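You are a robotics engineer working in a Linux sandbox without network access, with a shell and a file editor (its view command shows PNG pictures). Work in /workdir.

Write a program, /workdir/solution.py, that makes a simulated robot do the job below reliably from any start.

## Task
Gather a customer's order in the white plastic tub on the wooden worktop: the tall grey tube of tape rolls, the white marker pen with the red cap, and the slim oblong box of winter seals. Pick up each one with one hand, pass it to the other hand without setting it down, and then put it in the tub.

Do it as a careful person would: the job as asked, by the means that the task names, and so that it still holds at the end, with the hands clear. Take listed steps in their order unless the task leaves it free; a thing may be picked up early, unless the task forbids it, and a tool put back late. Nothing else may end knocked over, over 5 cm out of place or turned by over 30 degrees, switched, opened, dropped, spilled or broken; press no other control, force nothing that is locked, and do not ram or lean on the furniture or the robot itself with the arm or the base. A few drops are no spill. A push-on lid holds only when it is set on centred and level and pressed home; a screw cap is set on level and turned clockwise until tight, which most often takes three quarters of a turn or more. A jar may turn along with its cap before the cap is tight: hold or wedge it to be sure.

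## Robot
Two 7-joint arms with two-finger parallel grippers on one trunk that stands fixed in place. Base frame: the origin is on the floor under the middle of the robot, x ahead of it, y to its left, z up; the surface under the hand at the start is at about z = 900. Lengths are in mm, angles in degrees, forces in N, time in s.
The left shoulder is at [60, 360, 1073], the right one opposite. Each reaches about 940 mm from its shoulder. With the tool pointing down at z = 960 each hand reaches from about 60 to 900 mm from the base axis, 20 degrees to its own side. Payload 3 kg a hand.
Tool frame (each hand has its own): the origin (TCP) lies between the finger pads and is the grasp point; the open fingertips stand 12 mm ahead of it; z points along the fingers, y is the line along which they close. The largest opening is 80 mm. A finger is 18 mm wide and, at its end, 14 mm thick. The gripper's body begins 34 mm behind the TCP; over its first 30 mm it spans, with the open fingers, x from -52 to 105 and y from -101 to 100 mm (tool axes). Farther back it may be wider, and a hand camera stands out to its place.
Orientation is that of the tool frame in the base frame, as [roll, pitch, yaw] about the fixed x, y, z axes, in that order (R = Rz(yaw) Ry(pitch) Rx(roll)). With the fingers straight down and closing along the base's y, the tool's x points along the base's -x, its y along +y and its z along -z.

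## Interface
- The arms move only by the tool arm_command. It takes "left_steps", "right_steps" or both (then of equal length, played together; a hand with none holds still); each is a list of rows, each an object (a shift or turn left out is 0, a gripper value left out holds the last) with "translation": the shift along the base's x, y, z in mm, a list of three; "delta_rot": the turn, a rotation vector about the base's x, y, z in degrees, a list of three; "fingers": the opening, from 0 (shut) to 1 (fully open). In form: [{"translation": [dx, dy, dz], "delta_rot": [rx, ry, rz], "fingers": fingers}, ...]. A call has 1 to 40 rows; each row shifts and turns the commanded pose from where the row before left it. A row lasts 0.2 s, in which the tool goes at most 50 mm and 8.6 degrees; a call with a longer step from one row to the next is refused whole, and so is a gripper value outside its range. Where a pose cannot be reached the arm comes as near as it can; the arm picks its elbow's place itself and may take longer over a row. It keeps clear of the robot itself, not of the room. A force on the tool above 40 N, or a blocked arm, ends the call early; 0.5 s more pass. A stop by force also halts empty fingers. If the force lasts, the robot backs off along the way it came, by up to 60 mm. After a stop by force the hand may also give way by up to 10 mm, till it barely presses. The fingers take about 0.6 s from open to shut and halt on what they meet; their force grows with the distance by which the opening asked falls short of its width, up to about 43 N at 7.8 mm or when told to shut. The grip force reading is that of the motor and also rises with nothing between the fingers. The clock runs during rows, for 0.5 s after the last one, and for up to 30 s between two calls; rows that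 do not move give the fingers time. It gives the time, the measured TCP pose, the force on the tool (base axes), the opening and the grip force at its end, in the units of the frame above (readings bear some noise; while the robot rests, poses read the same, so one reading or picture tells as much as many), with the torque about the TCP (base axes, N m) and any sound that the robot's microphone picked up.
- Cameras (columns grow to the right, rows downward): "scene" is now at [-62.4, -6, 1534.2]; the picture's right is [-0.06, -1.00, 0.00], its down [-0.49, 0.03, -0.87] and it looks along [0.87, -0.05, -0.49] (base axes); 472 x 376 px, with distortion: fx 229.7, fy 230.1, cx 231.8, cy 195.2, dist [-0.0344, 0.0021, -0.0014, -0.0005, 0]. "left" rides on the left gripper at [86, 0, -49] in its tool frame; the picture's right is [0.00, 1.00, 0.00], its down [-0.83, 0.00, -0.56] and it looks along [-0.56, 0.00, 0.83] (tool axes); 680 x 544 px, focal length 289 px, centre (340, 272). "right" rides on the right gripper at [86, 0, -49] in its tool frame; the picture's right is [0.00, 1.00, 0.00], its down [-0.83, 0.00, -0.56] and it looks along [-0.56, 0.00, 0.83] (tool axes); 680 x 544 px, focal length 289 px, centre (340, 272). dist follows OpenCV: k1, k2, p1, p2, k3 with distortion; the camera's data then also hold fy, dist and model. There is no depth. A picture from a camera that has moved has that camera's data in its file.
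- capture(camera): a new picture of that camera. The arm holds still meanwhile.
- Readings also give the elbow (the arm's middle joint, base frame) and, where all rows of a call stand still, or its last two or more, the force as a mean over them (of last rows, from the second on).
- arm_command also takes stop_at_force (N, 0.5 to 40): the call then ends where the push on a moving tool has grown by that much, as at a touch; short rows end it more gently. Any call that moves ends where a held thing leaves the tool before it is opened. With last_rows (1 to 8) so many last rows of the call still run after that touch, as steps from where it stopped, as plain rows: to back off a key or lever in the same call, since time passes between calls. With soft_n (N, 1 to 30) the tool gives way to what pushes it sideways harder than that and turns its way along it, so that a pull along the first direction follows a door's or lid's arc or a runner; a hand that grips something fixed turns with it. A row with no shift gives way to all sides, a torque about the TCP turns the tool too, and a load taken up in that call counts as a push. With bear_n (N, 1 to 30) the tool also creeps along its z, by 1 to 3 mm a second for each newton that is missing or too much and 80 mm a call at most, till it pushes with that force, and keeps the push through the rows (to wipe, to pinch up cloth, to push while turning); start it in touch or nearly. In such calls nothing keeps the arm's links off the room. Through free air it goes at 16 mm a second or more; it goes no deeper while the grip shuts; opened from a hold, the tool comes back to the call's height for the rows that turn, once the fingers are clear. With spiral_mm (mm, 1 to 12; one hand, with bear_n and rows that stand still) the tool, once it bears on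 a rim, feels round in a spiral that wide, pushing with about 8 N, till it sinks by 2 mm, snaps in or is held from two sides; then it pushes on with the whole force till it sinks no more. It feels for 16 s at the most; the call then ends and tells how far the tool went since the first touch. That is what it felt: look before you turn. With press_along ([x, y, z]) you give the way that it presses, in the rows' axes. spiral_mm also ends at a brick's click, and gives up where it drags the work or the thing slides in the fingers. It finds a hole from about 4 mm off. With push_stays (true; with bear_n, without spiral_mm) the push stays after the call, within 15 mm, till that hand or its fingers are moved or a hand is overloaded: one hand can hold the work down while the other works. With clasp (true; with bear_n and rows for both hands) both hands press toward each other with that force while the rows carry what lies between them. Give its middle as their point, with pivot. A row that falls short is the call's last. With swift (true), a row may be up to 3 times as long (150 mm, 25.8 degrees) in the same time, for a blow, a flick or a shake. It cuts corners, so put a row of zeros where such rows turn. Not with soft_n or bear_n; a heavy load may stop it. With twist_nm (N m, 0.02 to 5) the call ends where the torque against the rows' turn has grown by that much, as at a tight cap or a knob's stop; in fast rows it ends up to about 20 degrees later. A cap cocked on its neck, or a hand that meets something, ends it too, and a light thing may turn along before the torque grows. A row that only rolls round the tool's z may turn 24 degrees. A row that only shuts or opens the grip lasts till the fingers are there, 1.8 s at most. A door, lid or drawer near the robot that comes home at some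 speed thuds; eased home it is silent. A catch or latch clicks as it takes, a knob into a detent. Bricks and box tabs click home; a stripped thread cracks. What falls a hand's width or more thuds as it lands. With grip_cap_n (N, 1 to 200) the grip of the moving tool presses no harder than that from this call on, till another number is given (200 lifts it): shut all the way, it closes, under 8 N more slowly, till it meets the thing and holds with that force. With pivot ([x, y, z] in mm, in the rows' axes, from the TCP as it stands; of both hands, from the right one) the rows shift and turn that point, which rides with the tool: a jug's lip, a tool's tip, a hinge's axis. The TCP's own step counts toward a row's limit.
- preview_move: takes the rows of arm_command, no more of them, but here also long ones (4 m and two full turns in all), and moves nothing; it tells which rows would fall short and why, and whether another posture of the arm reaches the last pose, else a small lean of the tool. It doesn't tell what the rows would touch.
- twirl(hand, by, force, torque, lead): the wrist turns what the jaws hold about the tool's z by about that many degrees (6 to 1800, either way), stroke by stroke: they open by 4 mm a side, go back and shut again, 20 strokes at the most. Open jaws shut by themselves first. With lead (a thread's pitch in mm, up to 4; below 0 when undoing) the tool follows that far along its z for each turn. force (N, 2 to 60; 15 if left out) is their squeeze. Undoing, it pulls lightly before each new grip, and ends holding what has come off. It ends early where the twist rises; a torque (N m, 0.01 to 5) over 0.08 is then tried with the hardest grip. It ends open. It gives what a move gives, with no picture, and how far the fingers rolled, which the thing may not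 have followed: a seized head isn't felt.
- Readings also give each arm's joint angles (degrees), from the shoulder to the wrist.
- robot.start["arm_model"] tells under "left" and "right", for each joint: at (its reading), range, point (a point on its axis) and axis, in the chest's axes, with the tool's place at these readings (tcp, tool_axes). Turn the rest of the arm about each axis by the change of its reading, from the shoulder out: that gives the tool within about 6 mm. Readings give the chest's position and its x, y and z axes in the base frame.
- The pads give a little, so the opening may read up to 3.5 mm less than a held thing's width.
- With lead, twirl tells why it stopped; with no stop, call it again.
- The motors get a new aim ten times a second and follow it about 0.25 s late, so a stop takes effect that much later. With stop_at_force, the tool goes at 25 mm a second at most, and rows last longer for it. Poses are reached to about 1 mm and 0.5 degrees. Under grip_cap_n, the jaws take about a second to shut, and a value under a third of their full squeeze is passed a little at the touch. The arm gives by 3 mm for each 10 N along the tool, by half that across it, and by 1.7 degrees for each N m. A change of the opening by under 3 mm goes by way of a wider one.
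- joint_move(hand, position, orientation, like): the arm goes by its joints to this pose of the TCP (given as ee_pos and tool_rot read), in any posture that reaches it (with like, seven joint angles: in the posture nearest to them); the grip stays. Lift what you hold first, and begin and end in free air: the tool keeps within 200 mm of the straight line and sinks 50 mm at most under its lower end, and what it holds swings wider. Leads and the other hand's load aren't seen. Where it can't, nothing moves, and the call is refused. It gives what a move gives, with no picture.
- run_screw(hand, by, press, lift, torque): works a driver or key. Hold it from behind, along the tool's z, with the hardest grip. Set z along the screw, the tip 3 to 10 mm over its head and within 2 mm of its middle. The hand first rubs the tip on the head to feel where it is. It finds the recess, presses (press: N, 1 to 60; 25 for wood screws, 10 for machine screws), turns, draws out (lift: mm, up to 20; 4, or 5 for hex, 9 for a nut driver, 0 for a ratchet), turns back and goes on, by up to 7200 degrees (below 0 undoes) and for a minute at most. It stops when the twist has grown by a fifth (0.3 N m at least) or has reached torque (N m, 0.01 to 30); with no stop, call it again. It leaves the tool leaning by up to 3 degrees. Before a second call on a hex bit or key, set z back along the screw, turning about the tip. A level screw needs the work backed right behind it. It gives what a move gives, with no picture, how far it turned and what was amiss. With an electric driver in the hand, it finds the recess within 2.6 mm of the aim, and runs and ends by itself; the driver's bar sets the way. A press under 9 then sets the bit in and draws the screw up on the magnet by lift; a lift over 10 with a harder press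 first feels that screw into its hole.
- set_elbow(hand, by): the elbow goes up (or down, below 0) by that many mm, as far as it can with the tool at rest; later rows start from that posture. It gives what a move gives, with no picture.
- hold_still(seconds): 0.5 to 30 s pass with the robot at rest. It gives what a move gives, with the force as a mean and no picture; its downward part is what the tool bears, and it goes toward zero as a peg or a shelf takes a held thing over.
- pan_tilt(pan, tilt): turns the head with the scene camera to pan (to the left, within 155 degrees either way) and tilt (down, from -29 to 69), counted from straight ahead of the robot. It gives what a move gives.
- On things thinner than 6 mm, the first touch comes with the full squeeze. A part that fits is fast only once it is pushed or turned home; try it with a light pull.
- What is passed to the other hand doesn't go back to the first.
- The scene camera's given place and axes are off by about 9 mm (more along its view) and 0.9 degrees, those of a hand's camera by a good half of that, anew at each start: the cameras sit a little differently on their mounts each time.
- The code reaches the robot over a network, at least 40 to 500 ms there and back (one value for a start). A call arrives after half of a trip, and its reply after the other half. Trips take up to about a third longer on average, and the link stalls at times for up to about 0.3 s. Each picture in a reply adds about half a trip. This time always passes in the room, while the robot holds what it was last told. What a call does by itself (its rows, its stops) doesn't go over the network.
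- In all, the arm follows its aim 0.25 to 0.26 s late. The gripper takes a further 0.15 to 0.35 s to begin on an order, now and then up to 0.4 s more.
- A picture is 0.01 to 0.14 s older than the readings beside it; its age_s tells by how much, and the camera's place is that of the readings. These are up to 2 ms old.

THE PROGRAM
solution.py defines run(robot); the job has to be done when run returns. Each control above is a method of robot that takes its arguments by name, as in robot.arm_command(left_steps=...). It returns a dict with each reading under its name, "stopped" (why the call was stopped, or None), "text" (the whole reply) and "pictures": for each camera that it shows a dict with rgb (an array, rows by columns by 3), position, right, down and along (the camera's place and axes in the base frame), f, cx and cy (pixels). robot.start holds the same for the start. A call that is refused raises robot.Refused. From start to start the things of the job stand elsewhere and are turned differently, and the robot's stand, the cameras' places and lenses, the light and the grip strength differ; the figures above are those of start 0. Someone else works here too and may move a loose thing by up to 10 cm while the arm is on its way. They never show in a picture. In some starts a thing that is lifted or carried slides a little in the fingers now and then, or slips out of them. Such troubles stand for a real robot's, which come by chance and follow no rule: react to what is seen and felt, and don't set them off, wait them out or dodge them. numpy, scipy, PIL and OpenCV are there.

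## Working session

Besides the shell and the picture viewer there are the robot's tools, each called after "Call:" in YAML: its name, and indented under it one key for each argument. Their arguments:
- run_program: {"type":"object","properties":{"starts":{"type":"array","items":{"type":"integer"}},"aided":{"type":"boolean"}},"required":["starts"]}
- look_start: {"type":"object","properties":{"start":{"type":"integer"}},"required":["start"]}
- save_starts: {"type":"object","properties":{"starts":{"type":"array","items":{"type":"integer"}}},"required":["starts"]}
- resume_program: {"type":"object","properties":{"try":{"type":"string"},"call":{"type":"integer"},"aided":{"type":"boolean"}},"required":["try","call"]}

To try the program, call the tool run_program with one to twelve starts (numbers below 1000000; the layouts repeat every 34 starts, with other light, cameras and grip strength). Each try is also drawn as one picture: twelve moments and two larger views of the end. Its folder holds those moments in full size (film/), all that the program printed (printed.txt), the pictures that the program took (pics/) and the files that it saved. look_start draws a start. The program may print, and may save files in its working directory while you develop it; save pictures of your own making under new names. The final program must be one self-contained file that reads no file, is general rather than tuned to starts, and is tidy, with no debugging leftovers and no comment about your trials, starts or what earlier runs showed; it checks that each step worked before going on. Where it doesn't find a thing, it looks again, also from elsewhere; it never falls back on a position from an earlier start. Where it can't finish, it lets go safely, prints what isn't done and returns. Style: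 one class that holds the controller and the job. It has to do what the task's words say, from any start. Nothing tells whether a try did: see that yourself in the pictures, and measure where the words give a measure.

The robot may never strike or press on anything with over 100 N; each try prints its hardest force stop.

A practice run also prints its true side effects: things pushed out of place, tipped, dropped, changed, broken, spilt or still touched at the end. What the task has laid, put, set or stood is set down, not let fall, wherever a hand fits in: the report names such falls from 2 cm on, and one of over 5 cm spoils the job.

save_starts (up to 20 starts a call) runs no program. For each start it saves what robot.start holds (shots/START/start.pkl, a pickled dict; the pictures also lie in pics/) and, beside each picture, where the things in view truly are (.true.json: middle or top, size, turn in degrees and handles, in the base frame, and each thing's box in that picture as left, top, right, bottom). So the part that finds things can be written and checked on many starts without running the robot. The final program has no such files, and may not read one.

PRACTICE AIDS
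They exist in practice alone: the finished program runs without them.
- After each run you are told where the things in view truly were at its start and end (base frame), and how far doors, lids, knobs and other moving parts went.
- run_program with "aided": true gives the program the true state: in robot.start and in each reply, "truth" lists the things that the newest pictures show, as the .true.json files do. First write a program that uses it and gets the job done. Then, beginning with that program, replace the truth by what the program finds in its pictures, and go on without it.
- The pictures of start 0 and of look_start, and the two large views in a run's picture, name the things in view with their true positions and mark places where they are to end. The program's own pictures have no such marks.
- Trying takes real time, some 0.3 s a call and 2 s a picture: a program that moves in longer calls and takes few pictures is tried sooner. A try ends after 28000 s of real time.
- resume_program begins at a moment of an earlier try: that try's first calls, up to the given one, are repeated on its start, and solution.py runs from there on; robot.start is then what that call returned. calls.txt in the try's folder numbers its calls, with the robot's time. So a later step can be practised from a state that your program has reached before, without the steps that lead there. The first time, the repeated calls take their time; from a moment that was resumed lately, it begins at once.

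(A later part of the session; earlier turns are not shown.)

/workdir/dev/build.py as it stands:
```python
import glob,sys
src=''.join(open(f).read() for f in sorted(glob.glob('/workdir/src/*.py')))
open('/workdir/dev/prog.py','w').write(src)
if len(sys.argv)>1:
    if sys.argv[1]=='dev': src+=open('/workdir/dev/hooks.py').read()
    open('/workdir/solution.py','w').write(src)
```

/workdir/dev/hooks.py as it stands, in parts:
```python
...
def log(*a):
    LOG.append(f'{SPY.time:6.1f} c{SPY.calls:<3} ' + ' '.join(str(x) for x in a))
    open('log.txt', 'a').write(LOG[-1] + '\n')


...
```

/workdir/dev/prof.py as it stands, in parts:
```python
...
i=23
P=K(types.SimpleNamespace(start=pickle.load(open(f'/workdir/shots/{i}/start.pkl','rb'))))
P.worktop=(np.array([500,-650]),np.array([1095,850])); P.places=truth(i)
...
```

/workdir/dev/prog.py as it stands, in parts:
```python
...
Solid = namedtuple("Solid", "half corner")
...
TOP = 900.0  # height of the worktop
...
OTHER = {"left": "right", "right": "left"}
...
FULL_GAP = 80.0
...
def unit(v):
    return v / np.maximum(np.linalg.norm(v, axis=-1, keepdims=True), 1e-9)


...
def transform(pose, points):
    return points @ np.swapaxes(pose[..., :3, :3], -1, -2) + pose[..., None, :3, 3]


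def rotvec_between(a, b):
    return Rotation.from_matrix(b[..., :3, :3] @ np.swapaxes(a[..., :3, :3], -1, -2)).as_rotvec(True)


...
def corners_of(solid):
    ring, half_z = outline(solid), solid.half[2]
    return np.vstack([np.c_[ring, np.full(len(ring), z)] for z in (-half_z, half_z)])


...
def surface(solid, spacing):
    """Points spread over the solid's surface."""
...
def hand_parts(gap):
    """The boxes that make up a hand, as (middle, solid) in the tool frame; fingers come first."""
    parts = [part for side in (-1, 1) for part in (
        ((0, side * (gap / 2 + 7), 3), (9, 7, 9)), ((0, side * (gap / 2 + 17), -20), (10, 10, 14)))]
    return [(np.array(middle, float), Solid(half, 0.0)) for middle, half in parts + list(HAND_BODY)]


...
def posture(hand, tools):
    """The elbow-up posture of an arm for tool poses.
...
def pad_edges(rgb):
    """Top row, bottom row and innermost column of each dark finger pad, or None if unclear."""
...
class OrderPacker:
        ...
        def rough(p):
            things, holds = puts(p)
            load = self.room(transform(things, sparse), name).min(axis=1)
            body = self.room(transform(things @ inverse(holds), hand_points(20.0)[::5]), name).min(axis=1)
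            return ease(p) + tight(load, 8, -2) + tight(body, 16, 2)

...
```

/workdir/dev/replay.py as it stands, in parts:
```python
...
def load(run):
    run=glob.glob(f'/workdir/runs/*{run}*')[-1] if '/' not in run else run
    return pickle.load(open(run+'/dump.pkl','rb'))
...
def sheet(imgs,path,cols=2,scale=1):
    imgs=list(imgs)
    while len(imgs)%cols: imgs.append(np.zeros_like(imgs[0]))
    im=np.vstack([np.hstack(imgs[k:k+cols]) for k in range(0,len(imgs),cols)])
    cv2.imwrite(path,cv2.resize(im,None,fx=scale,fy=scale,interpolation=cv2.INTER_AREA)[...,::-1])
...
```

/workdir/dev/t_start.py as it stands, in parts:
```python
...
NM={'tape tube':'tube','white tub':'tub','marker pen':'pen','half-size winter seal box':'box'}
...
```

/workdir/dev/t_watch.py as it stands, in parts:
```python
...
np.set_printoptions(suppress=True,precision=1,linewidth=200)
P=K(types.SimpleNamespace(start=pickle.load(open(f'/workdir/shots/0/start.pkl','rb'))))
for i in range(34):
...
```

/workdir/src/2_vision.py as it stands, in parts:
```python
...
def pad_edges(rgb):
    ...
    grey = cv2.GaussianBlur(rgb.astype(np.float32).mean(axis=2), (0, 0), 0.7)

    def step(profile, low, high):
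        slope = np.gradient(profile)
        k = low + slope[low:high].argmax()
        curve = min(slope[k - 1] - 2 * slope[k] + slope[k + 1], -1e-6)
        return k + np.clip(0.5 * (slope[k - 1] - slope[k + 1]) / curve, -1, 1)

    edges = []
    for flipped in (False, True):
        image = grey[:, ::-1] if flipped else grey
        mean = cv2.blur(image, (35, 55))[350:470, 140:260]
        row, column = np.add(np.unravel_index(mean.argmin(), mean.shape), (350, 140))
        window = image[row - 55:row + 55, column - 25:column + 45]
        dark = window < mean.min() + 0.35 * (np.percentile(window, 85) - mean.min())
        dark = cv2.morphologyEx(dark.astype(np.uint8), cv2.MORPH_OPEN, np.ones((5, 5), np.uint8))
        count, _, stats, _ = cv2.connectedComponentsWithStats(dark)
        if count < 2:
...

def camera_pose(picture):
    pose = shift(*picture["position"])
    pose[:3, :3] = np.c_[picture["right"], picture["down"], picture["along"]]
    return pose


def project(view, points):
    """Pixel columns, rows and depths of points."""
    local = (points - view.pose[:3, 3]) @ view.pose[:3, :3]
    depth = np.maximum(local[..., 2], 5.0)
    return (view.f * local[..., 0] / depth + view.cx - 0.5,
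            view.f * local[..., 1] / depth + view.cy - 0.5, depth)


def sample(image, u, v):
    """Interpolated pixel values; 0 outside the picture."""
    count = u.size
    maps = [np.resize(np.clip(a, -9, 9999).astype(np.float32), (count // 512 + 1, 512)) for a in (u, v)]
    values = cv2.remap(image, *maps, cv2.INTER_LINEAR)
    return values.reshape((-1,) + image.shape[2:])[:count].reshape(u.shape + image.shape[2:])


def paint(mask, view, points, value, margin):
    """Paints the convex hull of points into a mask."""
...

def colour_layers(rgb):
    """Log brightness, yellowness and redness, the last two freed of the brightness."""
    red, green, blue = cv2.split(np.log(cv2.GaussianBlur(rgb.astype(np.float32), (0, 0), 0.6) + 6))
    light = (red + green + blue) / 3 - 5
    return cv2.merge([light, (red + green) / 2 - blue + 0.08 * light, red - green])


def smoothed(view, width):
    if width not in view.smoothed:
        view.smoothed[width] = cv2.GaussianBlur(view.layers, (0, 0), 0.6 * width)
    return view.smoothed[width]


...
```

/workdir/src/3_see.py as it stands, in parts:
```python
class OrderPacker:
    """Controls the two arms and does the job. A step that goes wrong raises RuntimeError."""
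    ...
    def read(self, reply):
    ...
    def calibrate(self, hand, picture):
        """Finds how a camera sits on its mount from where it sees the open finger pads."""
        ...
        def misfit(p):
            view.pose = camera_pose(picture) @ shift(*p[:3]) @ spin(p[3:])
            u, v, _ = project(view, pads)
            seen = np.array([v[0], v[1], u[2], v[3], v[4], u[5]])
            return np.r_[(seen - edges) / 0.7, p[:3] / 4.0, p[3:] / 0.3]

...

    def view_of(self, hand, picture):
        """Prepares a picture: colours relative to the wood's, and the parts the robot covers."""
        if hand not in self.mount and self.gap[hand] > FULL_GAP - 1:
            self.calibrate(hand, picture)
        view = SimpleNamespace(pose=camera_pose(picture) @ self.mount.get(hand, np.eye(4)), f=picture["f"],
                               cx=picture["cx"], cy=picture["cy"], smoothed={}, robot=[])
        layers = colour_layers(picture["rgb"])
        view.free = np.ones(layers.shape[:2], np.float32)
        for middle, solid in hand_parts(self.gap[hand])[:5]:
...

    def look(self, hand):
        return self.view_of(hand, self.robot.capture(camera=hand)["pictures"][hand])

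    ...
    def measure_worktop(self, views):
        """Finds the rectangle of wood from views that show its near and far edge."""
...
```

View /workdir/pics/replay.png

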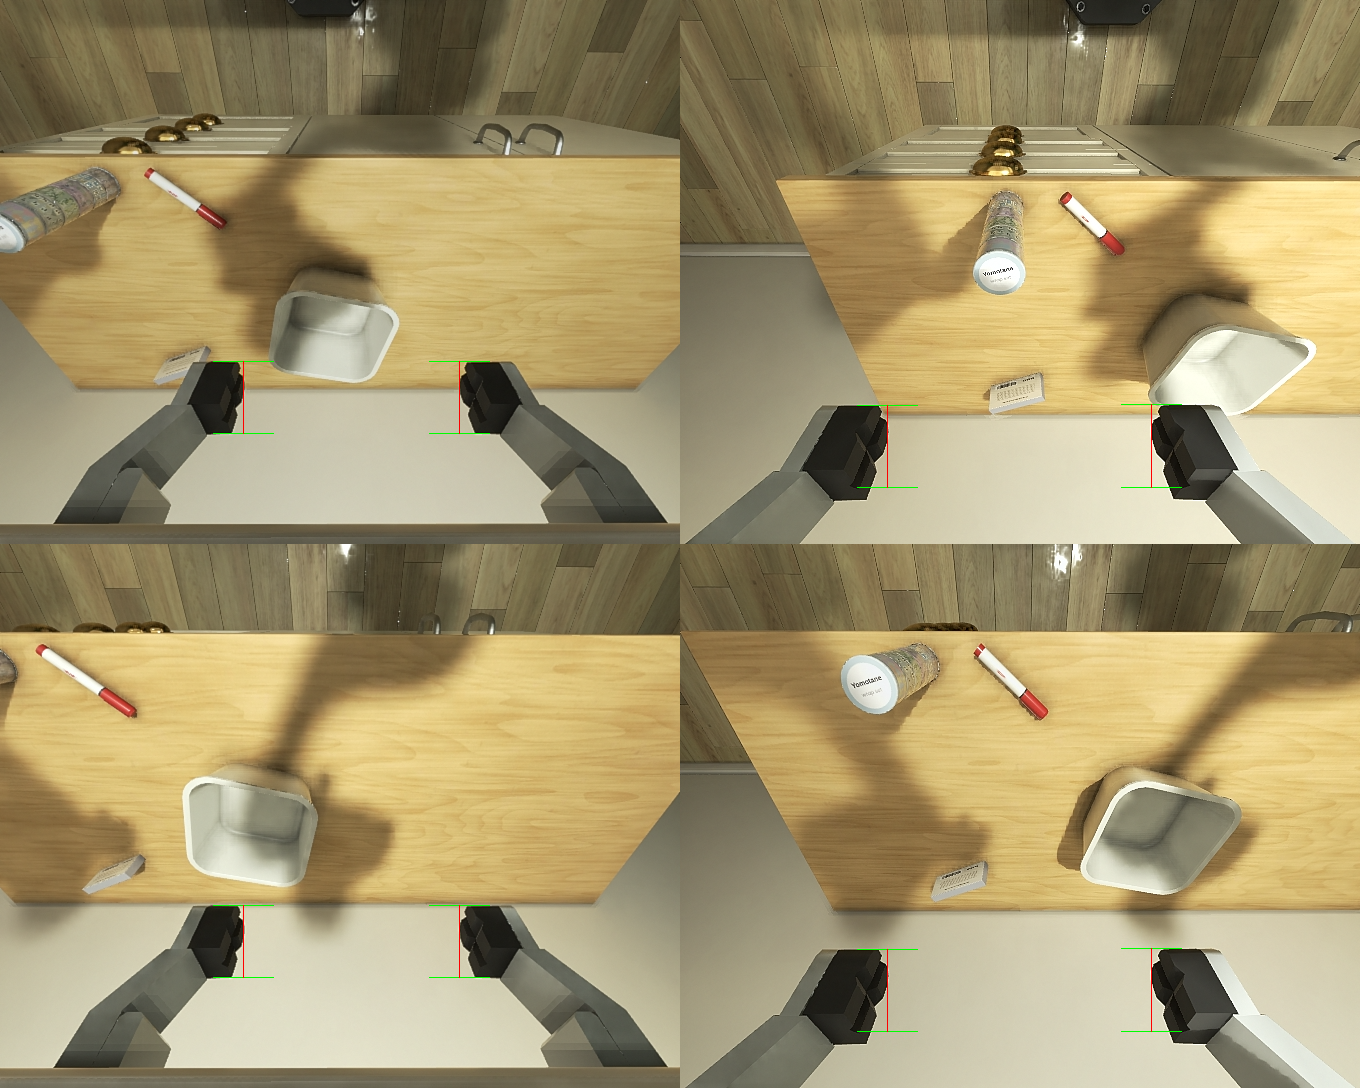

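Call:
save_starts:
  starts: [1000,1001,1002,1003,1004,1005,1006,1007,1008,1009,1010,1011,1012,1013,1014,1015,1016,1017,1018,1019]

```text
shots/1000: start.pkl, pics/000_scene.true.json, pics/000_right.true.json, pics/000_left.true.json
shots/1001: start.pkl, pics/000_scene.true.json, pics/000_right.true.json, pics/000_left.true.json
shots/1002: start.pkl, pics/000_scene.true.json, pics/000_right.true.json, pics/000_left.true.json
shots/1003: start.pkl, pics/000_scene.true.json, pics/000_right.true.json, pics/000_left.true.json
shots/1004: start.pkl, pics/000_scene.true.json, pics/000_right.true.json, pics/000_left.true.json
shots/1005: start.pkl, pics/000_scene.true.json, pics/000_right.true.json, pics/000_left.true.json
shots/1006: start.pkl, pics/000_scene.true.json, pics/000_right.true.json, pics/000_left.true.json
shots/1007: start.pkl, pics/000_scene.true.json, pics/000_right.true.json, pics/000_left.true.json
shots/1008: start.pkl, pics/000_scene.true.json, pics/000_right.true.json, pics/000_left.true.json
shots/1009: start.pkl, pics/000_scene.true.json, pics/000_right.true.json, pics/000_left.true.json
shots/1010: start.pkl, pics/000_scene.true.json, pics/000_right.true.json, pics/000_left.true.json
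shots/1011: start.pkl, pics/000_scene.true.json, pics/000_right.true.json, pics/000_left.true.json
shots/1012: start.pkl, pics/000_scene.true.json, pics/000_right.true.json, pics/000_left.true.json
shots/1013: start.pkl, pics/000_scene.true.json, pics/000_right.true.json, pics/000_left.true.json
shots/1014: start.pkl, pics/000_scene.true.json, pics/000_right.true.json, pics/000_left.true.json
shots/1015: start.pkl, pics/000_scene.true.json, pics/000_right.true.json, pics/000_left.true.json
shots/1016: start.pkl, pics/000_scene.true.json, pics/000_right.true.json, pics/000_left.true.json
shots/1017: start.pkl, pics/000_scene.true.json, pics/000_right.true.json, pics/000_left.true.json
shots/1018: start.pkl, pics/000_scene.true.json, pics/000_right.true.json, pics/000_left.true.json
shots/1019: start.pkl, pics/000_scene.true.json, pics/000_right.true.json, pics/000_left.true.json
```

Call:
save_starts:
  starts: [1020,1021,1022,1023,1024,1025,1026,1027,1028,1029,1030,1031,1032,1033,1034,1035,1036,1037,1038,1039]

```text
shots/1020: start.pkl, pics/000_scene.true.json, pics/000_right.true.json, pics/000_left.true.json
shots/1021: start.pkl, pics/000_scene.true.json, pics/000_right.true.json, pics/000_left.true.json
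shots/1022: start.pkl, pics/000_scene.true.json, pics/000_right.true.json, pics/000_left.true.json
shots/1023: start.pkl, pics/000_scene.true.json, pics/000_right.true.json, pics/000_left.true.json
shots/1024: start.pkl, pics/000_scene.true.json, pics/000_right.true.json, pics/000_left.true.json
shots/1025: start.pkl, pics/000_scene.true.json, pics/000_right.true.json, pics/000_left.true.json
shots/1026: start.pkl, pics/000_scene.true.json, pics/000_right.true.json, pics/000_left.true.json
shots/1027: start.pkl, pics/000_scene.true.json, pics/000_right.true.json, pics/000_left.true.json
shots/1028: start.pkl, pics/000_scene.true.json, pics/000_right.true.json, pics/000_left.true.json
shots/1029: start.pkl, pics/000_scene.true.json, pics/000_right.true.json, pics/000_left.true.json
shots/1030: start.pkl, pics/000_scene.true.json, pics/000_right.true.json, pics/000_left.true.json
shots/1031: start.pkl, pics/000_scene.true.json, pics/000_right.true.json, pics/000_left.true.json
shots/1032: start.pkl, pics/000_scene.true.json, pics/000_right.true.json, pics/000_left.true.json
shots/1033: start.pkl, pics/000_scene.true.json, pics/000_right.true.json, pics/000_left.true.json
shots/1034: start.pkl, pics/000_scene.true.json, pics/000_right.true.json, pics/000_left.true.json
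shots/1035: start.pkl, pics/000_scene.true.json, pics/000_right.true.json, pics/000_left.true.json
shots/1036: start.pkl, pics/000_scene.true.json, pics/000_right.true.json, pics/000_left.true.json
shots/1037: start.pkl, pics/000_scene.true.json, pics/000_right.true.json, pics/000_left.true.json
shots/1038: start.pkl, pics/000_scene.true.json, pics/000_right.true.json, pics/000_left.true.json
shots/1039: start.pkl, pics/000_scene.true.json, pics/000_right.true.json, pics/000_left.true.json
```

Call:
save_starts:
  starts: [1040,1041,1042,1043,1044,1045,1046,1047,1048,1049,1050,1051,1052,1053,1054,1055,1056,1057,1058,1059]

```text
shots/1040: start.pkl, pics/000_scene.true.json, pics/000_right.true.json, pics/000_left.true.json
shots/1041: start.pkl, pics/000_scene.true.json, pics/000_right.true.json, pics/000_left.true.json
shots/1042: start.pkl, pics/000_scene.true.json, pics/000_right.true.json, pics/000_left.true.json
shots/1043: start.pkl, pics/000_scene.true.json, pics/000_right.true.json, pics/000_left.true.json
shots/1044: start.pkl, pics/000_scene.true.json, pics/000_right.true.json, pics/000_left.true.json
shots/1045: start.pkl, pics/000_scene.true.json, pics/000_right.true.json, pics/000_left.true.json
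shots/1046: start.pkl, pics/000_scene.true.json, pics/000_right.true.json, pics/000_left.true.json
shots/1047: start.pkl, pics/000_scene.true.json, pics/000_right.true.json, pics/000_left.true.json
shots/1048: start.pkl, pics/000_scene.true.json, pics/000_right.true.json, pics/000_left.true.json
shots/1049: start.pkl, pics/000_scene.true.json, pics/000_right.true.json, pics/000_left.true.json
shots/1050: start.pkl, pics/000_scene.true.json, pics/000_right.true.json, pics/000_left.true.json
shots/1051: start.pkl, pics/000_scene.true.json, pics/000_right.true.json, pics/000_left.true.json
shots/1052: start.pkl, pics/000_scene.true.json, pics/000_right.true.json, pics/000_left.true.json
shots/1053: start.pkl, pics/000_scene.true.json, pics/000_right.true.json, pics/000_left.true.json
shots/1054: start.pkl, pics/000_scene.true.json, pics/000_right.true.json, pics/000_left.true.json
shots/1055: start.pkl, pics/000_scene.true.json, pics/000_right.true.json, pics/000_left.true.json
shots/1056: start.pkl, pics/000_scene.true.json, pics/000_right.true.json, pics/000_left.true.json
shots/1057: start.pkl, pics/000_scene.true.json, pics/000_right.true.json, pics/000_left.true.json
shots/1058: start.pkl, pics/000_scene.true.json, pics/000_right.true.json, pics/000_left.true.json
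shots/1059: start.pkl, pics/000_scene.true.json, pics/000_right.true.json, pics/000_left.true.json
```

Call:
save_starts:
  starts: [1060,1061,1062,1063,1064,1065,1066,1067,1068,1069,1070,1071,1072,1073,1074,1075,1076,1077,1078,1079]

```text
shots/1060: start.pkl, pics/000_scene.true.json, pics/000_right.true.json, pics/000_left.true.json
shots/1061: start.pkl, pics/000_scene.true.json, pics/000_right.true.json, pics/000_left.true.json
shots/1062: start.pkl, pics/000_scene.true.json, pics/000_right.true.json, pics/000_left.true.json
shots/1063: start.pkl, pics/000_scene.true.json, pics/000_right.true.json, pics/000_left.true.json
shots/1064: start.pkl, pics/000_scene.true.json, pics/000_right.true.json, pics/000_left.true.json
shots/1065: start.pkl, pics/000_scene.true.json, pics/000_right.true.json, pics/000_left.true.json
shots/1066: start.pkl, pics/000_scene.true.json, pics/000_right.true.json, pics/000_left.true.json
shots/1067: start.pkl, pics/000_scene.true.json, pics/000_right.true.json, pics/000_left.true.json
shots/1068: start.pkl, pics/000_scene.true.json, pics/000_right.true.json, pics/000_left.true.json
shots/1069: start.pkl, pics/000_scene.true.json, pics/000_right.true.json, pics/000_left.true.json
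shots/1070: start.pkl, pics/000_scene.true.json, pics/000_right.true.json, pics/000_left.true.json
shots/1071: start.pkl, pics/000_scene.true.json, pics/000_right.true.json, pics/000_left.true.json
shots/1072: start.pkl, pics/000_scene.true.json, pics/000_right.true.json, pics/000_left.true.json
shots/1073: start.pkl, pics/000_scene.true.json, pics/000_right.true.json, pics/000_left.true.json
shots/1074: start.pkl, pics/000_scene.true.json, pics/000_right.true.json, pics/000_left.true.json
shots/1075: start.pkl, pics/000_scene.true.json, pics/000_right.true.json, pics/000_left.true.json
shots/1076: start.pkl, pics/000_scene.true.json, pics/000_right.true.json, pics/000_left.true.json
shots/1077: start.pkl, pics/000_scene.true.json, pics/000_right.true.json, pics/000_left.true.json
shots/1078: start.pkl, pics/000_scene.true.json, pics/000_right.true.json, pics/000_left.true.json
shots/1079: start.pkl, pics/000_scene.true.json, pics/000_right.true.json, pics/000_left.true.json
```

Call:
save_starts:
  starts: [1080,1081,1082,1083,1084,1085,1086,1087,1088,1089,1090,1091,1092,1093,1094,1095,1096,1097,1098,61]

```text
shots/1080: start.pkl, pics/000_scene.true.json, pics/000_right.true.json, pics/000_left.true.json
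shots/1081: start.pkl, pics/000_scene.true.json, pics/000_right.true.json, pics/000_left.true.json
shots/1082: start.pkl, pics/000_scene.true.json, pics/000_right.true.json, pics/000_left.true.json
shots/1083: start.pkl, pics/000_scene.true.json, pics/000_right.true.json, pics/000_left.true.json
shots/1084: start.pkl, pics/000_scene.true.json, pics/000_right.true.json, pics/000_left.true.json
shots/1085: start.pkl, pics/000_scene.true.json, pics/000_right.true.json, pics/000_left.true.json
shots/1086: start.pkl, pics/000_scene.true.json, pics/000_right.true.json, pics/000_left.true.json
shots/1087: start.pkl, pics/000_scene.true.json, pics/000_right.true.json, pics/000_left.true.json
shots/1088: start.pkl, pics/000_scene.true.json, pics/000_right.true.json, pics/000_left.true.json
shots/1089: start.pkl, pics/000_scene.true.json, pics/000_right.true.json, pics/000_left.true.json
shots/1090: start.pkl, pics/000_scene.true.json, pics/000_right.true.json, pics/000_left.true.json
shots/1091: start.pkl, pics/000_scene.true.json, pics/000_right.true.json, pics/000_left.true.json
shots/1092: start.pkl, pics/000_scene.true.json, pics/000_right.true.json, pics/000_left.true.json
shots/1093: start.pkl, pics/000_scene.true.json, pics/000_right.true.json, pics/000_left.true.json
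shots/1094: start.pkl, pics/000_scene.true.json, pics/000_right.true.json, pics/000_left.true.json
shots/1095: start.pkl, pics/000_scene.true.json, pics/000_right.true.json, pics/000_left.true.json
shots/1096: start.pkl, pics/000_scene.true.json, pics/000_right.true.json, pics/000_left.true.json
shots/1097: start.pkl, pics/000_scene.true.json, pics/000_right.true.json, pics/000_left.true.json
shots/1098: start.pkl, pics/000_scene.true.json, pics/000_right.true.json, pics/000_left.true.json
shots/61: start.pkl, pics/000_scene.true.json, pics/000_right.true.json, pics/000_left.true.json
```

```bash
cd /workdir; cat dev/t_start.py; ls shots | wc -l
```

```text
import sys,pickle,json,time,types
sys.path.insert(0,'/workdir/dev')
from prog import *
np.set_printoptions(suppress=True,precision=1,linewidth=170)
NM={'tape tube':'tube','white tub':'tub','marker pen':'pen','half-size winter seal box':'box'}
def err(name,pose,t):
    d=pose[:3,3]-t['centre']
    if name=='tub': d[2]=0; a=np.degrees(np.arctan2(pose[1,0],pose[0,0])); e=(a-t['yaw']+45)%90-45
    elif name=='tube': e=0
    else: a=np.degrees(np.arctan2(pose[1,2],pose[0,2])); e=(a-t['yaw']+90)%180-90
    return d,e
if __name__=='__main__':
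  E=[]
  for i in map(int,sys.argv[1:]) if len(sys.argv)>1 else range(34):
    s=pickle.load(open(f'shots/{i}/start.pkl','rb'))
    th={}
    for c in ['scene','left','right']:
        for t in json.load(open(f'shots/{i}/pics/000_{c}.true.json'))['things']: th[NM[t['name']]]=t
    P=OrderPacker(types.SimpleNamespace(start=s)); t0=time.time()
    ok=[P.calibrate(h,s['pictures'][h]) for h in OTHER]
    views=[P.view_of(h,s['pictures'][h]) for h in OTHER]
    P.measure_worktop(views)
    line=f'{i} {"" if all(ok) else ok} {np.ravel(P.worktop).astype(int)}'
    for n in('tub','tube','pen','box'):
        f=P.search(n,views); P.places[n]=f.pose
        d,e=err(n,f.pose,th[n]); E.append([*d,e])
        line+=f' | {n} {np.linalg.norm(d):.1f} {e:.0f} q{f.quality:.2f} s{f.seen:.2f}'
    print(line,f'{time.time()-t0:.1f}s',flush=True)
  E=np.array(E).reshape(-1,4,4); print(np.median(E,axis=0), np.median(np.abs(E),axis=0))
134
```

```bash
cd /workdir/dev; export OPENBLAS_NUM_THREADS=1; cat > t_cal2.py <<'E'
from replay import *
import os,json
from t_start import NM,err
rows=[]
for i in sorted(map(int,os.listdir('/workdir/shots'))):
    s=pickle.load(open(f'/workdir/shots/{i}/start.pkl','rb')); P=OrderPacker(types.SimpleNamespace(start=s))
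    for h in OTHER:
        e=pad_edges(s['pictures'][h]['rgb']); P.calibrate(h,s['pictures'][h])
        if h not in P.mount: print('FAIL',i,h,e,s['pictures'][h]['f'],s['pictures'][h]['rgb'].shape); continue
        rows.append([*e,*P.mount[h][:3,3],*rotvec_between(np.eye(4),P.mount[h]),s['pictures'][h]['f']])
    P.mount={}
    try:
        P.measure_worktop([P.view_of(h,s['pictures'][h]) for h in OTHER]); w=np.ravel(P.worktop)
        if not (min(abs(w[0]-500),abs(w[0]-550))<12 and abs(w[2]-w[0]-595)<20 and w[3]-w[1]>1200): print(i,'worktop',w)
    except Exception as ex: print(i,'worktop fail',P.worktop,repr(ex))
R=np.array(rows); np.set_printoptions(precision=2); print(len(R)); print(R.mean(0)); print(R.std(0)); print(R.min(0)); print(R.max(0))
half=(R[:,5]-R[:,2])/2; H=(R[:,1]+R[:,4]-R[:,0]-R[:,3])/2; top=(R[:,0]+R[:,3])/2
A=np.c_[half,np.ones(len(R))]; c=np.linalg.lstsq(A,H,rcond=None)[0]; print(c,np.abs(A@c-H).max(),np.std(A@c-H))
E
python3 t_cal2.py
```

```text
FAIL 61 right [405.3 487.7 207.4 404.9 487.1 471.1] 288.8 (544, 680, 3)
FAIL 1055 right [374.6 466.  191.9 376.3 456.2 462.6] 288.8 (544, 680, 3)
1055 worktop [ 488. -668. 1092.  848.]
1073 worktop [ 344. -652. 1088.  848.]
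FAIL 1095 right [403.3 490.3 214.7 403.2 494.4 492.3] 288.8 (544, 680, 3)
FAIL 1098 right [353.9 427.7 216.9 366.1 435.4 422. ] 288.8 (544, 680, 3)
264
[369.67 446.8  225.37 369.85 446.94 454.8   -0.18   0.06   0.44   0.01  -0.01  -0.02 288.8 ]
[11.48 15.49 11.06 11.53 15.5  12.07  3.21  3.06  5.74  0.08  0.12  0.23  0.  ]
[337.75 403.24 188.82 339.11 405.07 420.95 -11.33  -7.92 -14.47  -0.14  -0.35  -0.74 288.8 ]
[404.05 496.   254.66 404.62 496.   492.13  10.49   8.55  15.45   0.31   0.27   0.64 288.8 ]
[  0.81 -15.37] 4.178515374358739 0.8040687046054257
```

```bash
cd /workdir/dev; export OPENBLAS_NUM_THREADS=1; cat > t_cal3.py <<'E'
from replay import *
out=[]
for a in sys.argv[1:]:
    i,h=a.split(','); s=pickle.load(open(f'/workdir/shots/{i}/start.pkl','rb')); rgb=s['pictures'][h]['rgb']; e=pad_edges(rgb); img=rgb.copy()
    if e is not None:
        for t,b,c in e.reshape(2,3):
            c=int(c); cv2.line(img,(c-30,int(t)),(c+30,int(t)),(0,255,0),1); cv2.line(img,(c-30,int(b)),(c+30,int(b)),(0,255,0),1); cv2.line(img,(c,int(t)),(c,int(b)),(255,0,0),1)
    cv2.putText(img,a,(5,20),0,0.7,(255,255,0),2); out.append(img)
sheet(out,'/workdir/pics/replay.png',cols=2)
E
python3 t_cal3.py 1055,right 1095,right 1098,right 1073,left 1073,right
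```

```text
(no output)
```

View /workdir/pics/replay.png

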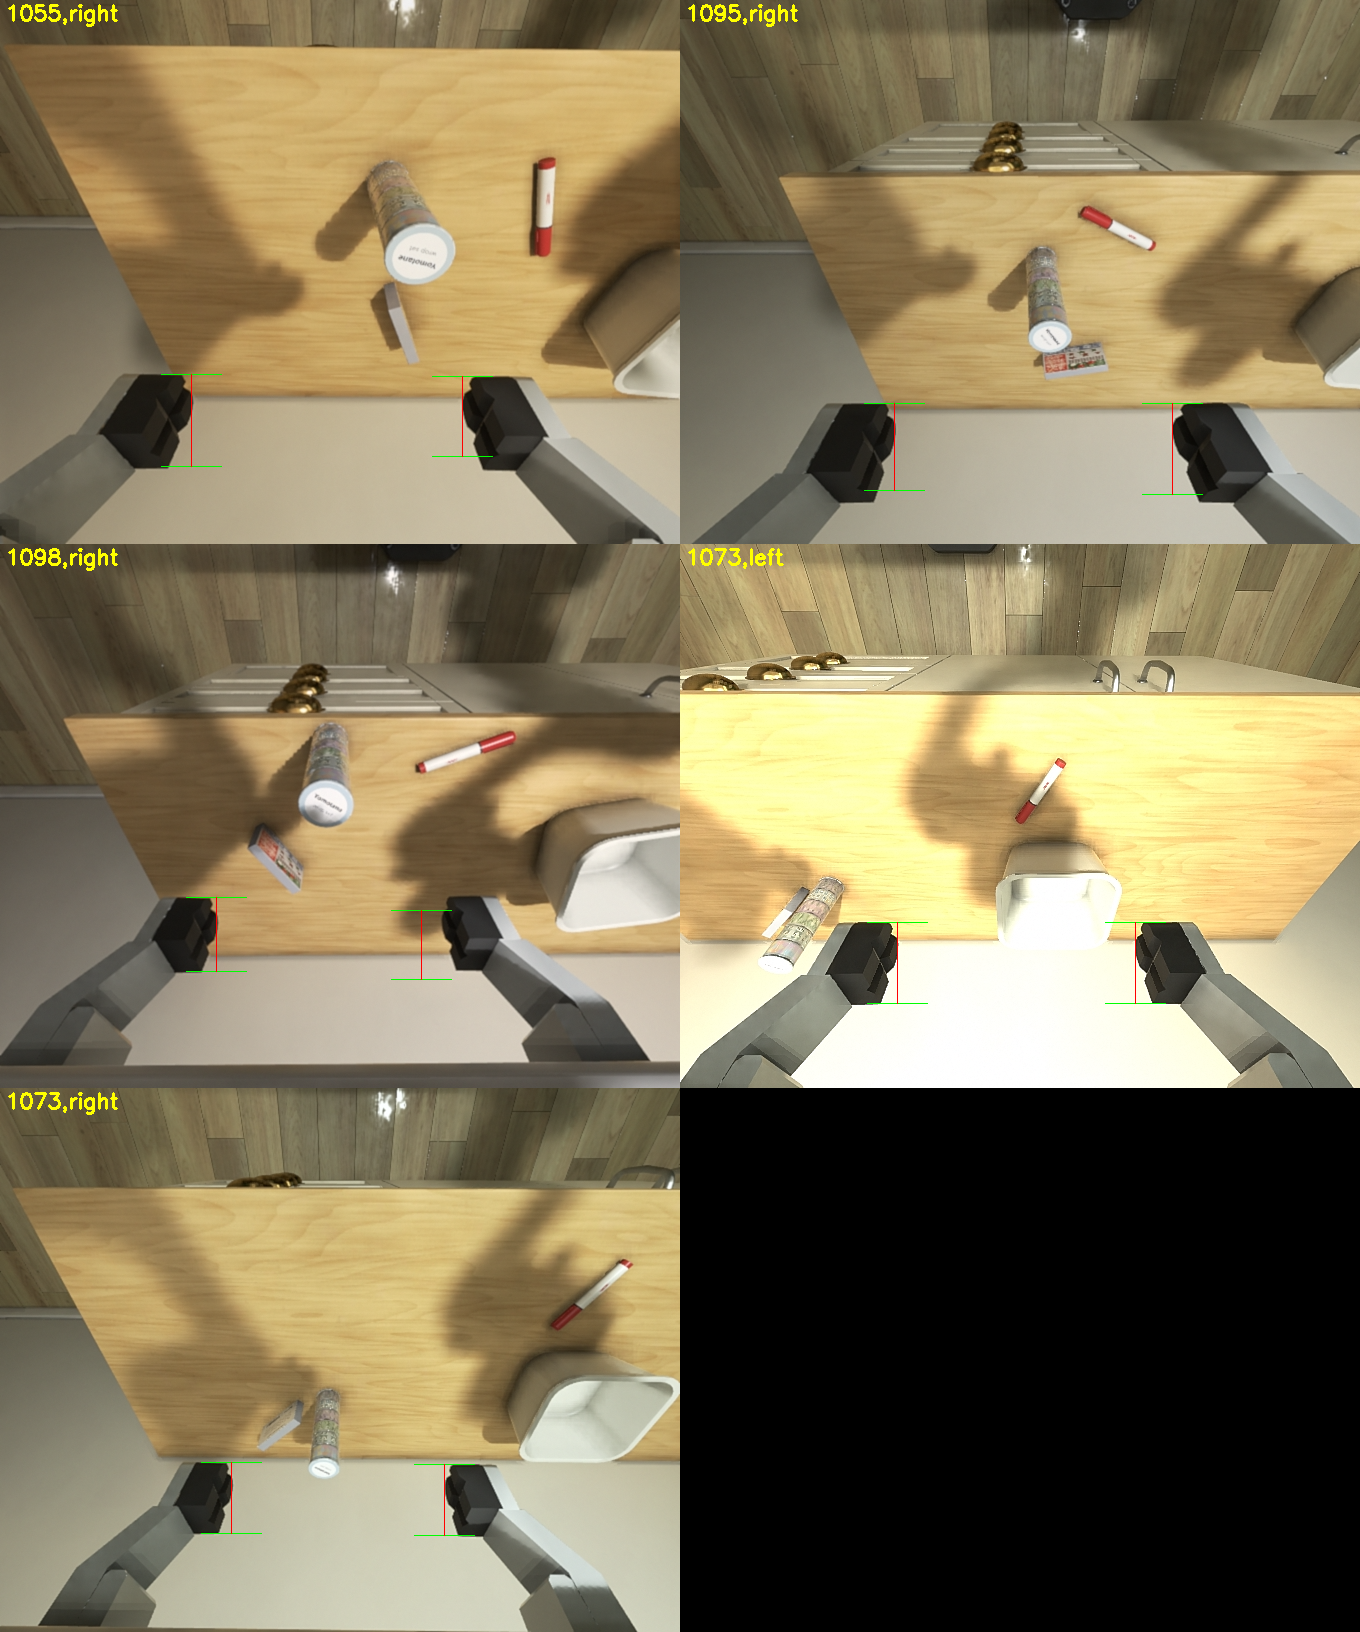

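```bash
cd /workdir; export OPENBLAS_NUM_THREADS=1; python3 - <<'E'
p='src/2_vision.py'; s=open(p).read()
old=s[s.index("    edges = []\n"):s.index("def camera_pose")]
new='''    images, rough = (grey, grey[:, ::-1]), []
    for image in images:
        mean = cv2.blur(image, (35, 55))[345:480, 130:265]
        row, column = np.add(np.unravel_index(mean.argmin(), mean.shape), (345, 130))
        window = image[row - 55:row + 55, column - 25:column + 55]
        dark = window < mean.min() + 0.3 * (np.percentile(window, 70) - mean.min())
        dark = cv2.morphologyEx(dark.astype(np.uint8), cv2.MORPH_OPEN, np.ones((5, 5), np.uint8))
        count, _, stats, _ = cv2.connectedComponentsWithStats(dark)
        if count < 2:
            return None
        left, _, width, _, _ = stats[1 + stats[1:, 4].argmax()]
        rough.append((row, column - 26 + left + width))
    height = int(0.41 * (grey.shape[1] - rough[0][1] - rough[1][1]) - 16)
    edges = []
    for image, (row, inner) in zip(images, rough):
        level = np.sqrt(image)
        top = step(-level[:, inner - 24:inner - 11].mean(axis=1), row - 68, row - 15)
        bottom = step(level[:, inner - 34:inner - 18].mean(axis=1), int(top) + height - 7, min(int(top) + height + 9, 540))
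        inner = step(level[int(top) + 19:int(top) + 30].mean(axis=0), inner - 5, inner + 6)
        edges += [top, bottom, inner if image is grey else grey.shape[1] - 1 - inner]
    return np.array(edges)


'''
open(p,'w').write(s.replace(old,new))
p='src/3_see.py'; s=open(p).read()
s=s.replace("p[:3] / 4.0, p[3:] / 0.3]","p[:3] / (3.0, 3.0, 6.0), p[3:] / 0.3]"); open(p,'w').write(s)
E
python3 dev/build.py; cd dev; python3 t_cal2.py; cat > t_expo.py <<'E'
from replay import *
import os
rows=[]
for i in sorted(map(int,os.listdir('/workdir/shots'))):
    s=pickle.load(open(f'/workdir/shots/{i}/start.pkl','rb')); P=OrderPacker(types.SimpleNamespace(start=s))
    for h in OTHER:
        v=P.view_of(h,s['pictures'][h]); rgb=s['pictures'][h]['rgb']
        g=np.mgrid[560:1000:6.0,-500:700:6.0,TOP:TOP+1].reshape(3,-1).T; u,w,_=project(v,g); ok=sample(v.free,u,w)>0.5
        c=sample(rgb.astype(np.float32),u,w)[ok]; F=sample(v.layers,u,w)[ok,3]
        rows.append([i,h=='right',*np.median(c,0),100*np.mean(c[:,0]>250),100*np.mean(c[:,1]>250),100*P.wood[h][0],100*P.wood[h][1],100*np.mean((F>0.06)&(F<0.2))])
R=np.array(rows)
print('i r R G B satR satG yel red ambiguous')
for k,name in((5,'satR'),(9,'ambig')): print(name); print(R[np.argsort(-R[:,k])[:14]].astype(int))
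for k,name in((2,'dark'),(7,'low yellow')): print(name); print(R[np.argsort(R[:,k])[:6]].astype(int))
print(np.percentile(R[:,5],[50,75,90,95]))
E
python3 t_expo.py
```

```text
1073 worktop [ 344. -652. 1088.  848.]
268
[369.88 447.23 225.1  370.06 447.36 455.02  -0.17   0.07   0.63   0.01  -0.01  -0.02 288.8 ]
[11.82 16.18 11.25 11.87 16.19 12.25  3.15  3.03  5.98  0.09  0.13  0.23  0.  ]
[337.75 403.24 188.82 339.11 405.07 420.95 -11.12  -7.82 -14.63  -0.17  -0.43  -0.75 288.8 ]
[405.27 501.77 254.66 404.89 501.55 492.34  10.27   8.45  18.59   0.36   0.3    0.66 288.8 ]
[  0.82 -16.92] 2.7309457176246212 0.7906490100504815
i r R G B satR satG yel red ambiguous
satR
[[1089    1  254  240  167   65   34   37    4   25]
 [1073    0  253  235  150   65   34   47    2   33]
 [1056    1  252  229  149   61   18   46    7   22]
 [  15    0  252  210  135   58    1   52   13    5]
 [1084    0  248  204  129   48    1   53   18   13]
 [1068    0  243  200  131   36    1   51   15    4]
 [1076    1  235  189  110   34    5   61   20   19]
 [  33    0  231  208  142   31    2   43    8    6]
 [1024    1  231  188  119   28    0   54   19    9]
 [  33    1  229  200  136   22    2   44   12    8]
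 [1023    1  194  152  100   21    1   58   24   10]
 [  17    1  225  191  121   20    1   52   15    9]
 [1061    1  234  206  141   19    2   44   12    6]
 [1070    1  234  204  129   19    1   51   13    9]]
ambig
[[1073    0  253  235  150   65   34   47    2   33]
 [1089    1  254  240  167   65   34   37    4   25]
 [1056    1  252  229  149   61   18   46    7   22]
 [1076    1  235  189  110   34    5   61   20   19]
 [1064    1  202  180  125    0    0   39   10   15]
 [  30    1  209  171  107    5    0   54   21   15]
 [1084    0  248  204  129   48    1   53   18   13]
 [1001    1  216  185  116    0    0   51   14   13]
 [  61    1  222  197  124   10    3   50   12   13]
 [1029    1  212  178  108    0    0   56   16   13]
 [1081    1  199  173  112    1    1   47   14   12]
 [1084    1  231  206  139   17    1   43   11   12]
 [1047    1  220  190  127    1    2   45   13   11]
 [  12    1  190  158  102    0    0   49   16   11]]
dark
[[1094    0  158  127   77    0    0   55   21    1]
 [1009    1  160  142   97    0    0   40   11    4]
 [  31    0  161  134   85    0    0   48   14    1]
 [   7    1  166  140   85    0    0   52   16    2]
 [1057    1  169  139   91    0    0   48   16    6]
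 [1045    1  170  149  100    0    0   44   12    9]]
low yellow
[[1051    1  199  187  138    0    1   33    6    7]
 [  22    0  172  167  117    0    0   35    3    2]
 [1043    1  188  171  122    0    0   37    8    5]
 [1089    1  254  240  167   65   34   37    4   25]
 [1026    1  184  166  119    0    0   38    9    6]
 [1090    0  191  166  118    0    0   38   12    1]]
[ 0.   0.9  9.  18.7]
```

```bash
cd /workdir/dev; export OPENBLAS_NUM_THREADS=1; cat > t_F.py <<'E'
from replay import *
out=[]
for a in sys.argv[1:]:
    i,h=a.split(','); s=pickle.load(open(f'/workdir/shots/{i}/start.pkl','rb')); P=OrderPacker(types.SimpleNamespace(start=s))
    v=P.view_of(h,s['pictures'][h]); img=s['pictures'][h]['rgb'].copy(); cv2.putText(img,a,(5,20),0,0.7,(255,0,0),2)
    F=cv2.applyColorMap(np.uint8(np.clip(v.layers[...,3]/0.4,0,1)*255),cv2.COLORMAP_VIRIDIS)[...,::-1]
    out+=[img[:440],F[:440]]
sheet(out,'/workdir/pics/replay.png',cols=4,scale=0.65)
E
python3 t_F.py 1089,right 1073,left 1056,right 1076,right 1064,right 30,right 1084,left 1051,right
```

```text
(no output)
```

View /workdir/pics/replay.png

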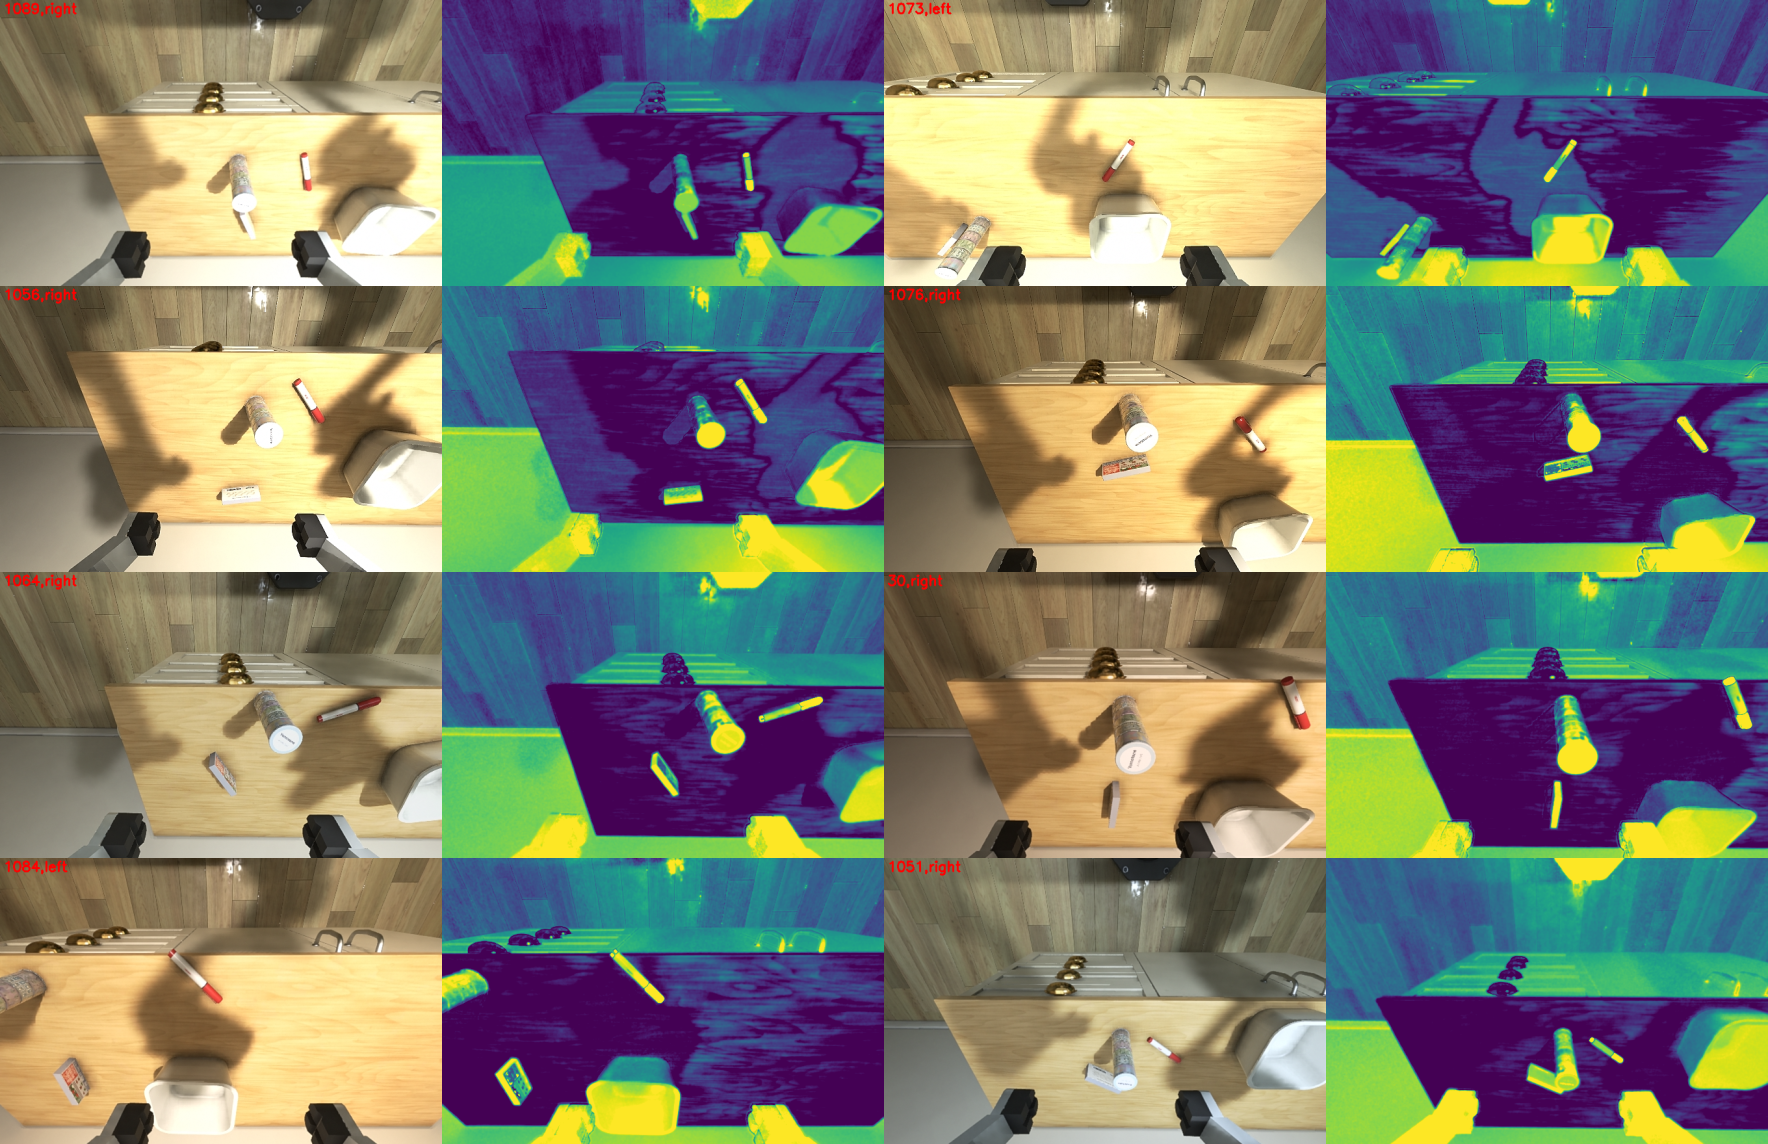

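```bash
cd /workdir; export OPENBLAS_NUM_THREADS=1; python3 - <<'E'
def sub(p,a,b,n=1):
    s=open(p).read(); assert s.count(a)==1,(p,a,s.count(a))
    open(p,'w').write(s.replace(a,b))
p='src/3_see.py'; s=open(p).read()
old=s[s.index("    def view_of(self"):s.index("    def look(self")]
new='''    def colour_layers(self, hand, view, rgb):
        """Log brightness, yellowness and redness beyond the wood's, and how unlike wood each pixel is."""
        rgb = cv2.GaussianBlur(rgb.astype(np.float32), (0, 0), 0.6)
        red, green, blue = cv2.split(np.log(rgb + 6))
        red_clipped, green_clipped, _ = cv2.split(np.clip((rgb - 244) / 9, 0, 1))
        light = (red + green + blue) / 3 - 5
        hues = cv2.merge([(red + green) / 2 - blue + 0.08 * light, red - green])
        low, high = self.worktop or ((550, -400), (950, 400))
        u, v, _ = project(view, np.mgrid[low[0]:high[0]:6.0, low[1]:high[1]:6.0, TOP:TOP + 1].reshape(3, -1).T)
        samples = sample(hues, u, v)[sample(view.free * (1 - red_clipped), u, v) > 0.5]
        if hand not in self.wood:
            self.wood[hand] = np.median(samples[samples[:, 0] >= np.percentile(samples[:, 0], 90) - 0.25], axis=0)
        samples = samples[np.abs(samples - self.wood[hand]).max(axis=1) < 0.15]
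        yellow, red = cv2.split(hues - (np.median(samples, axis=0) if len(samples) > 200 else self.wood[hand]))
        lost = red_clipped * np.maximum(-red, 0)
        yellow, red = yellow + lost / 2 + 0.08 * green_clipped, red + lost
        return cv2.merge([light, yellow, red, np.clip(np.maximum(-yellow, red - 0.1), -0.03, 0.45)])

    def view_of(self, hand, picture):
        """Prepares a picture: its camera's true place, its colours and the parts that the robot covers."""
        if hand not in self.mount and self.gap[hand] > FULL_GAP - 1:
            self.calibrate(hand, picture)
        view = SimpleNamespace(pose=camera_pose(picture) @ self.mount.get(hand, np.eye(4)), f=picture["f"],
                               cx=picture["cx"], cy=picture["cy"], smoothed={}, robot=[])
        view.free = np.ones(picture["rgb"].shape[:2], np.float32)
        for middle, solid in hand_parts(self.gap[hand])[:5]:
            paint(view.free, view, transform(self.measured[hand], middle + surface(solid, 12)), 0, 3)
        view.free[:4] = view.free[-4:] = view.free[:, :4] = view.free[:, -4:] = 0
        view.layers = self.colour_layers(hand, view, picture["rgb"])
        other = OTHER[hand]
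        for middle, solid in hand_parts(self.gap[other]):
            view.robot.append(transform(self.measured[other], middle + corners_of(solid)))
        arm = posture(other, self.measured[other])
        ball = unit(surface(Solid((1, 1, 1), 0), 1))
        view.robot += [middle + radius * ball for middle, radius in zip(arm.balls, arm.radii)]
        return view

'''
sub(p,old,new)
p='src/2_vision.py'; s=open(p).read()
sub(p,s[s.index("def colour_layers"):s.index("def smoothed")],"")
E
python3 dev/build.py; cd dev; python3 t_F.py 1089,right 1073,left 1056,right 1076,right 1064,right 30,right 1084,left 1051,right; python3 t_cal2.py
```

```text
268
[369.88 447.23 225.1  370.06 447.36 455.02  -0.17   0.07   0.63   0.01  -0.01  -0.02 288.8 ]
[11.82 16.18 11.25 11.87 16.19 12.25  3.15  3.03  5.98  0.09  0.13  0.23  0.  ]
[337.75 403.24 188.82 339.11 405.07 420.95 -11.12  -7.82 -14.63  -0.17  -0.43  -0.75 288.8 ]
[405.27 501.77 254.66 404.89 501.55 492.34  10.27   8.45  18.59   0.36   0.3    0.66 288.8 ]
[  0.82 -16.92] 2.7309457176246212 0.7906490100504815
```

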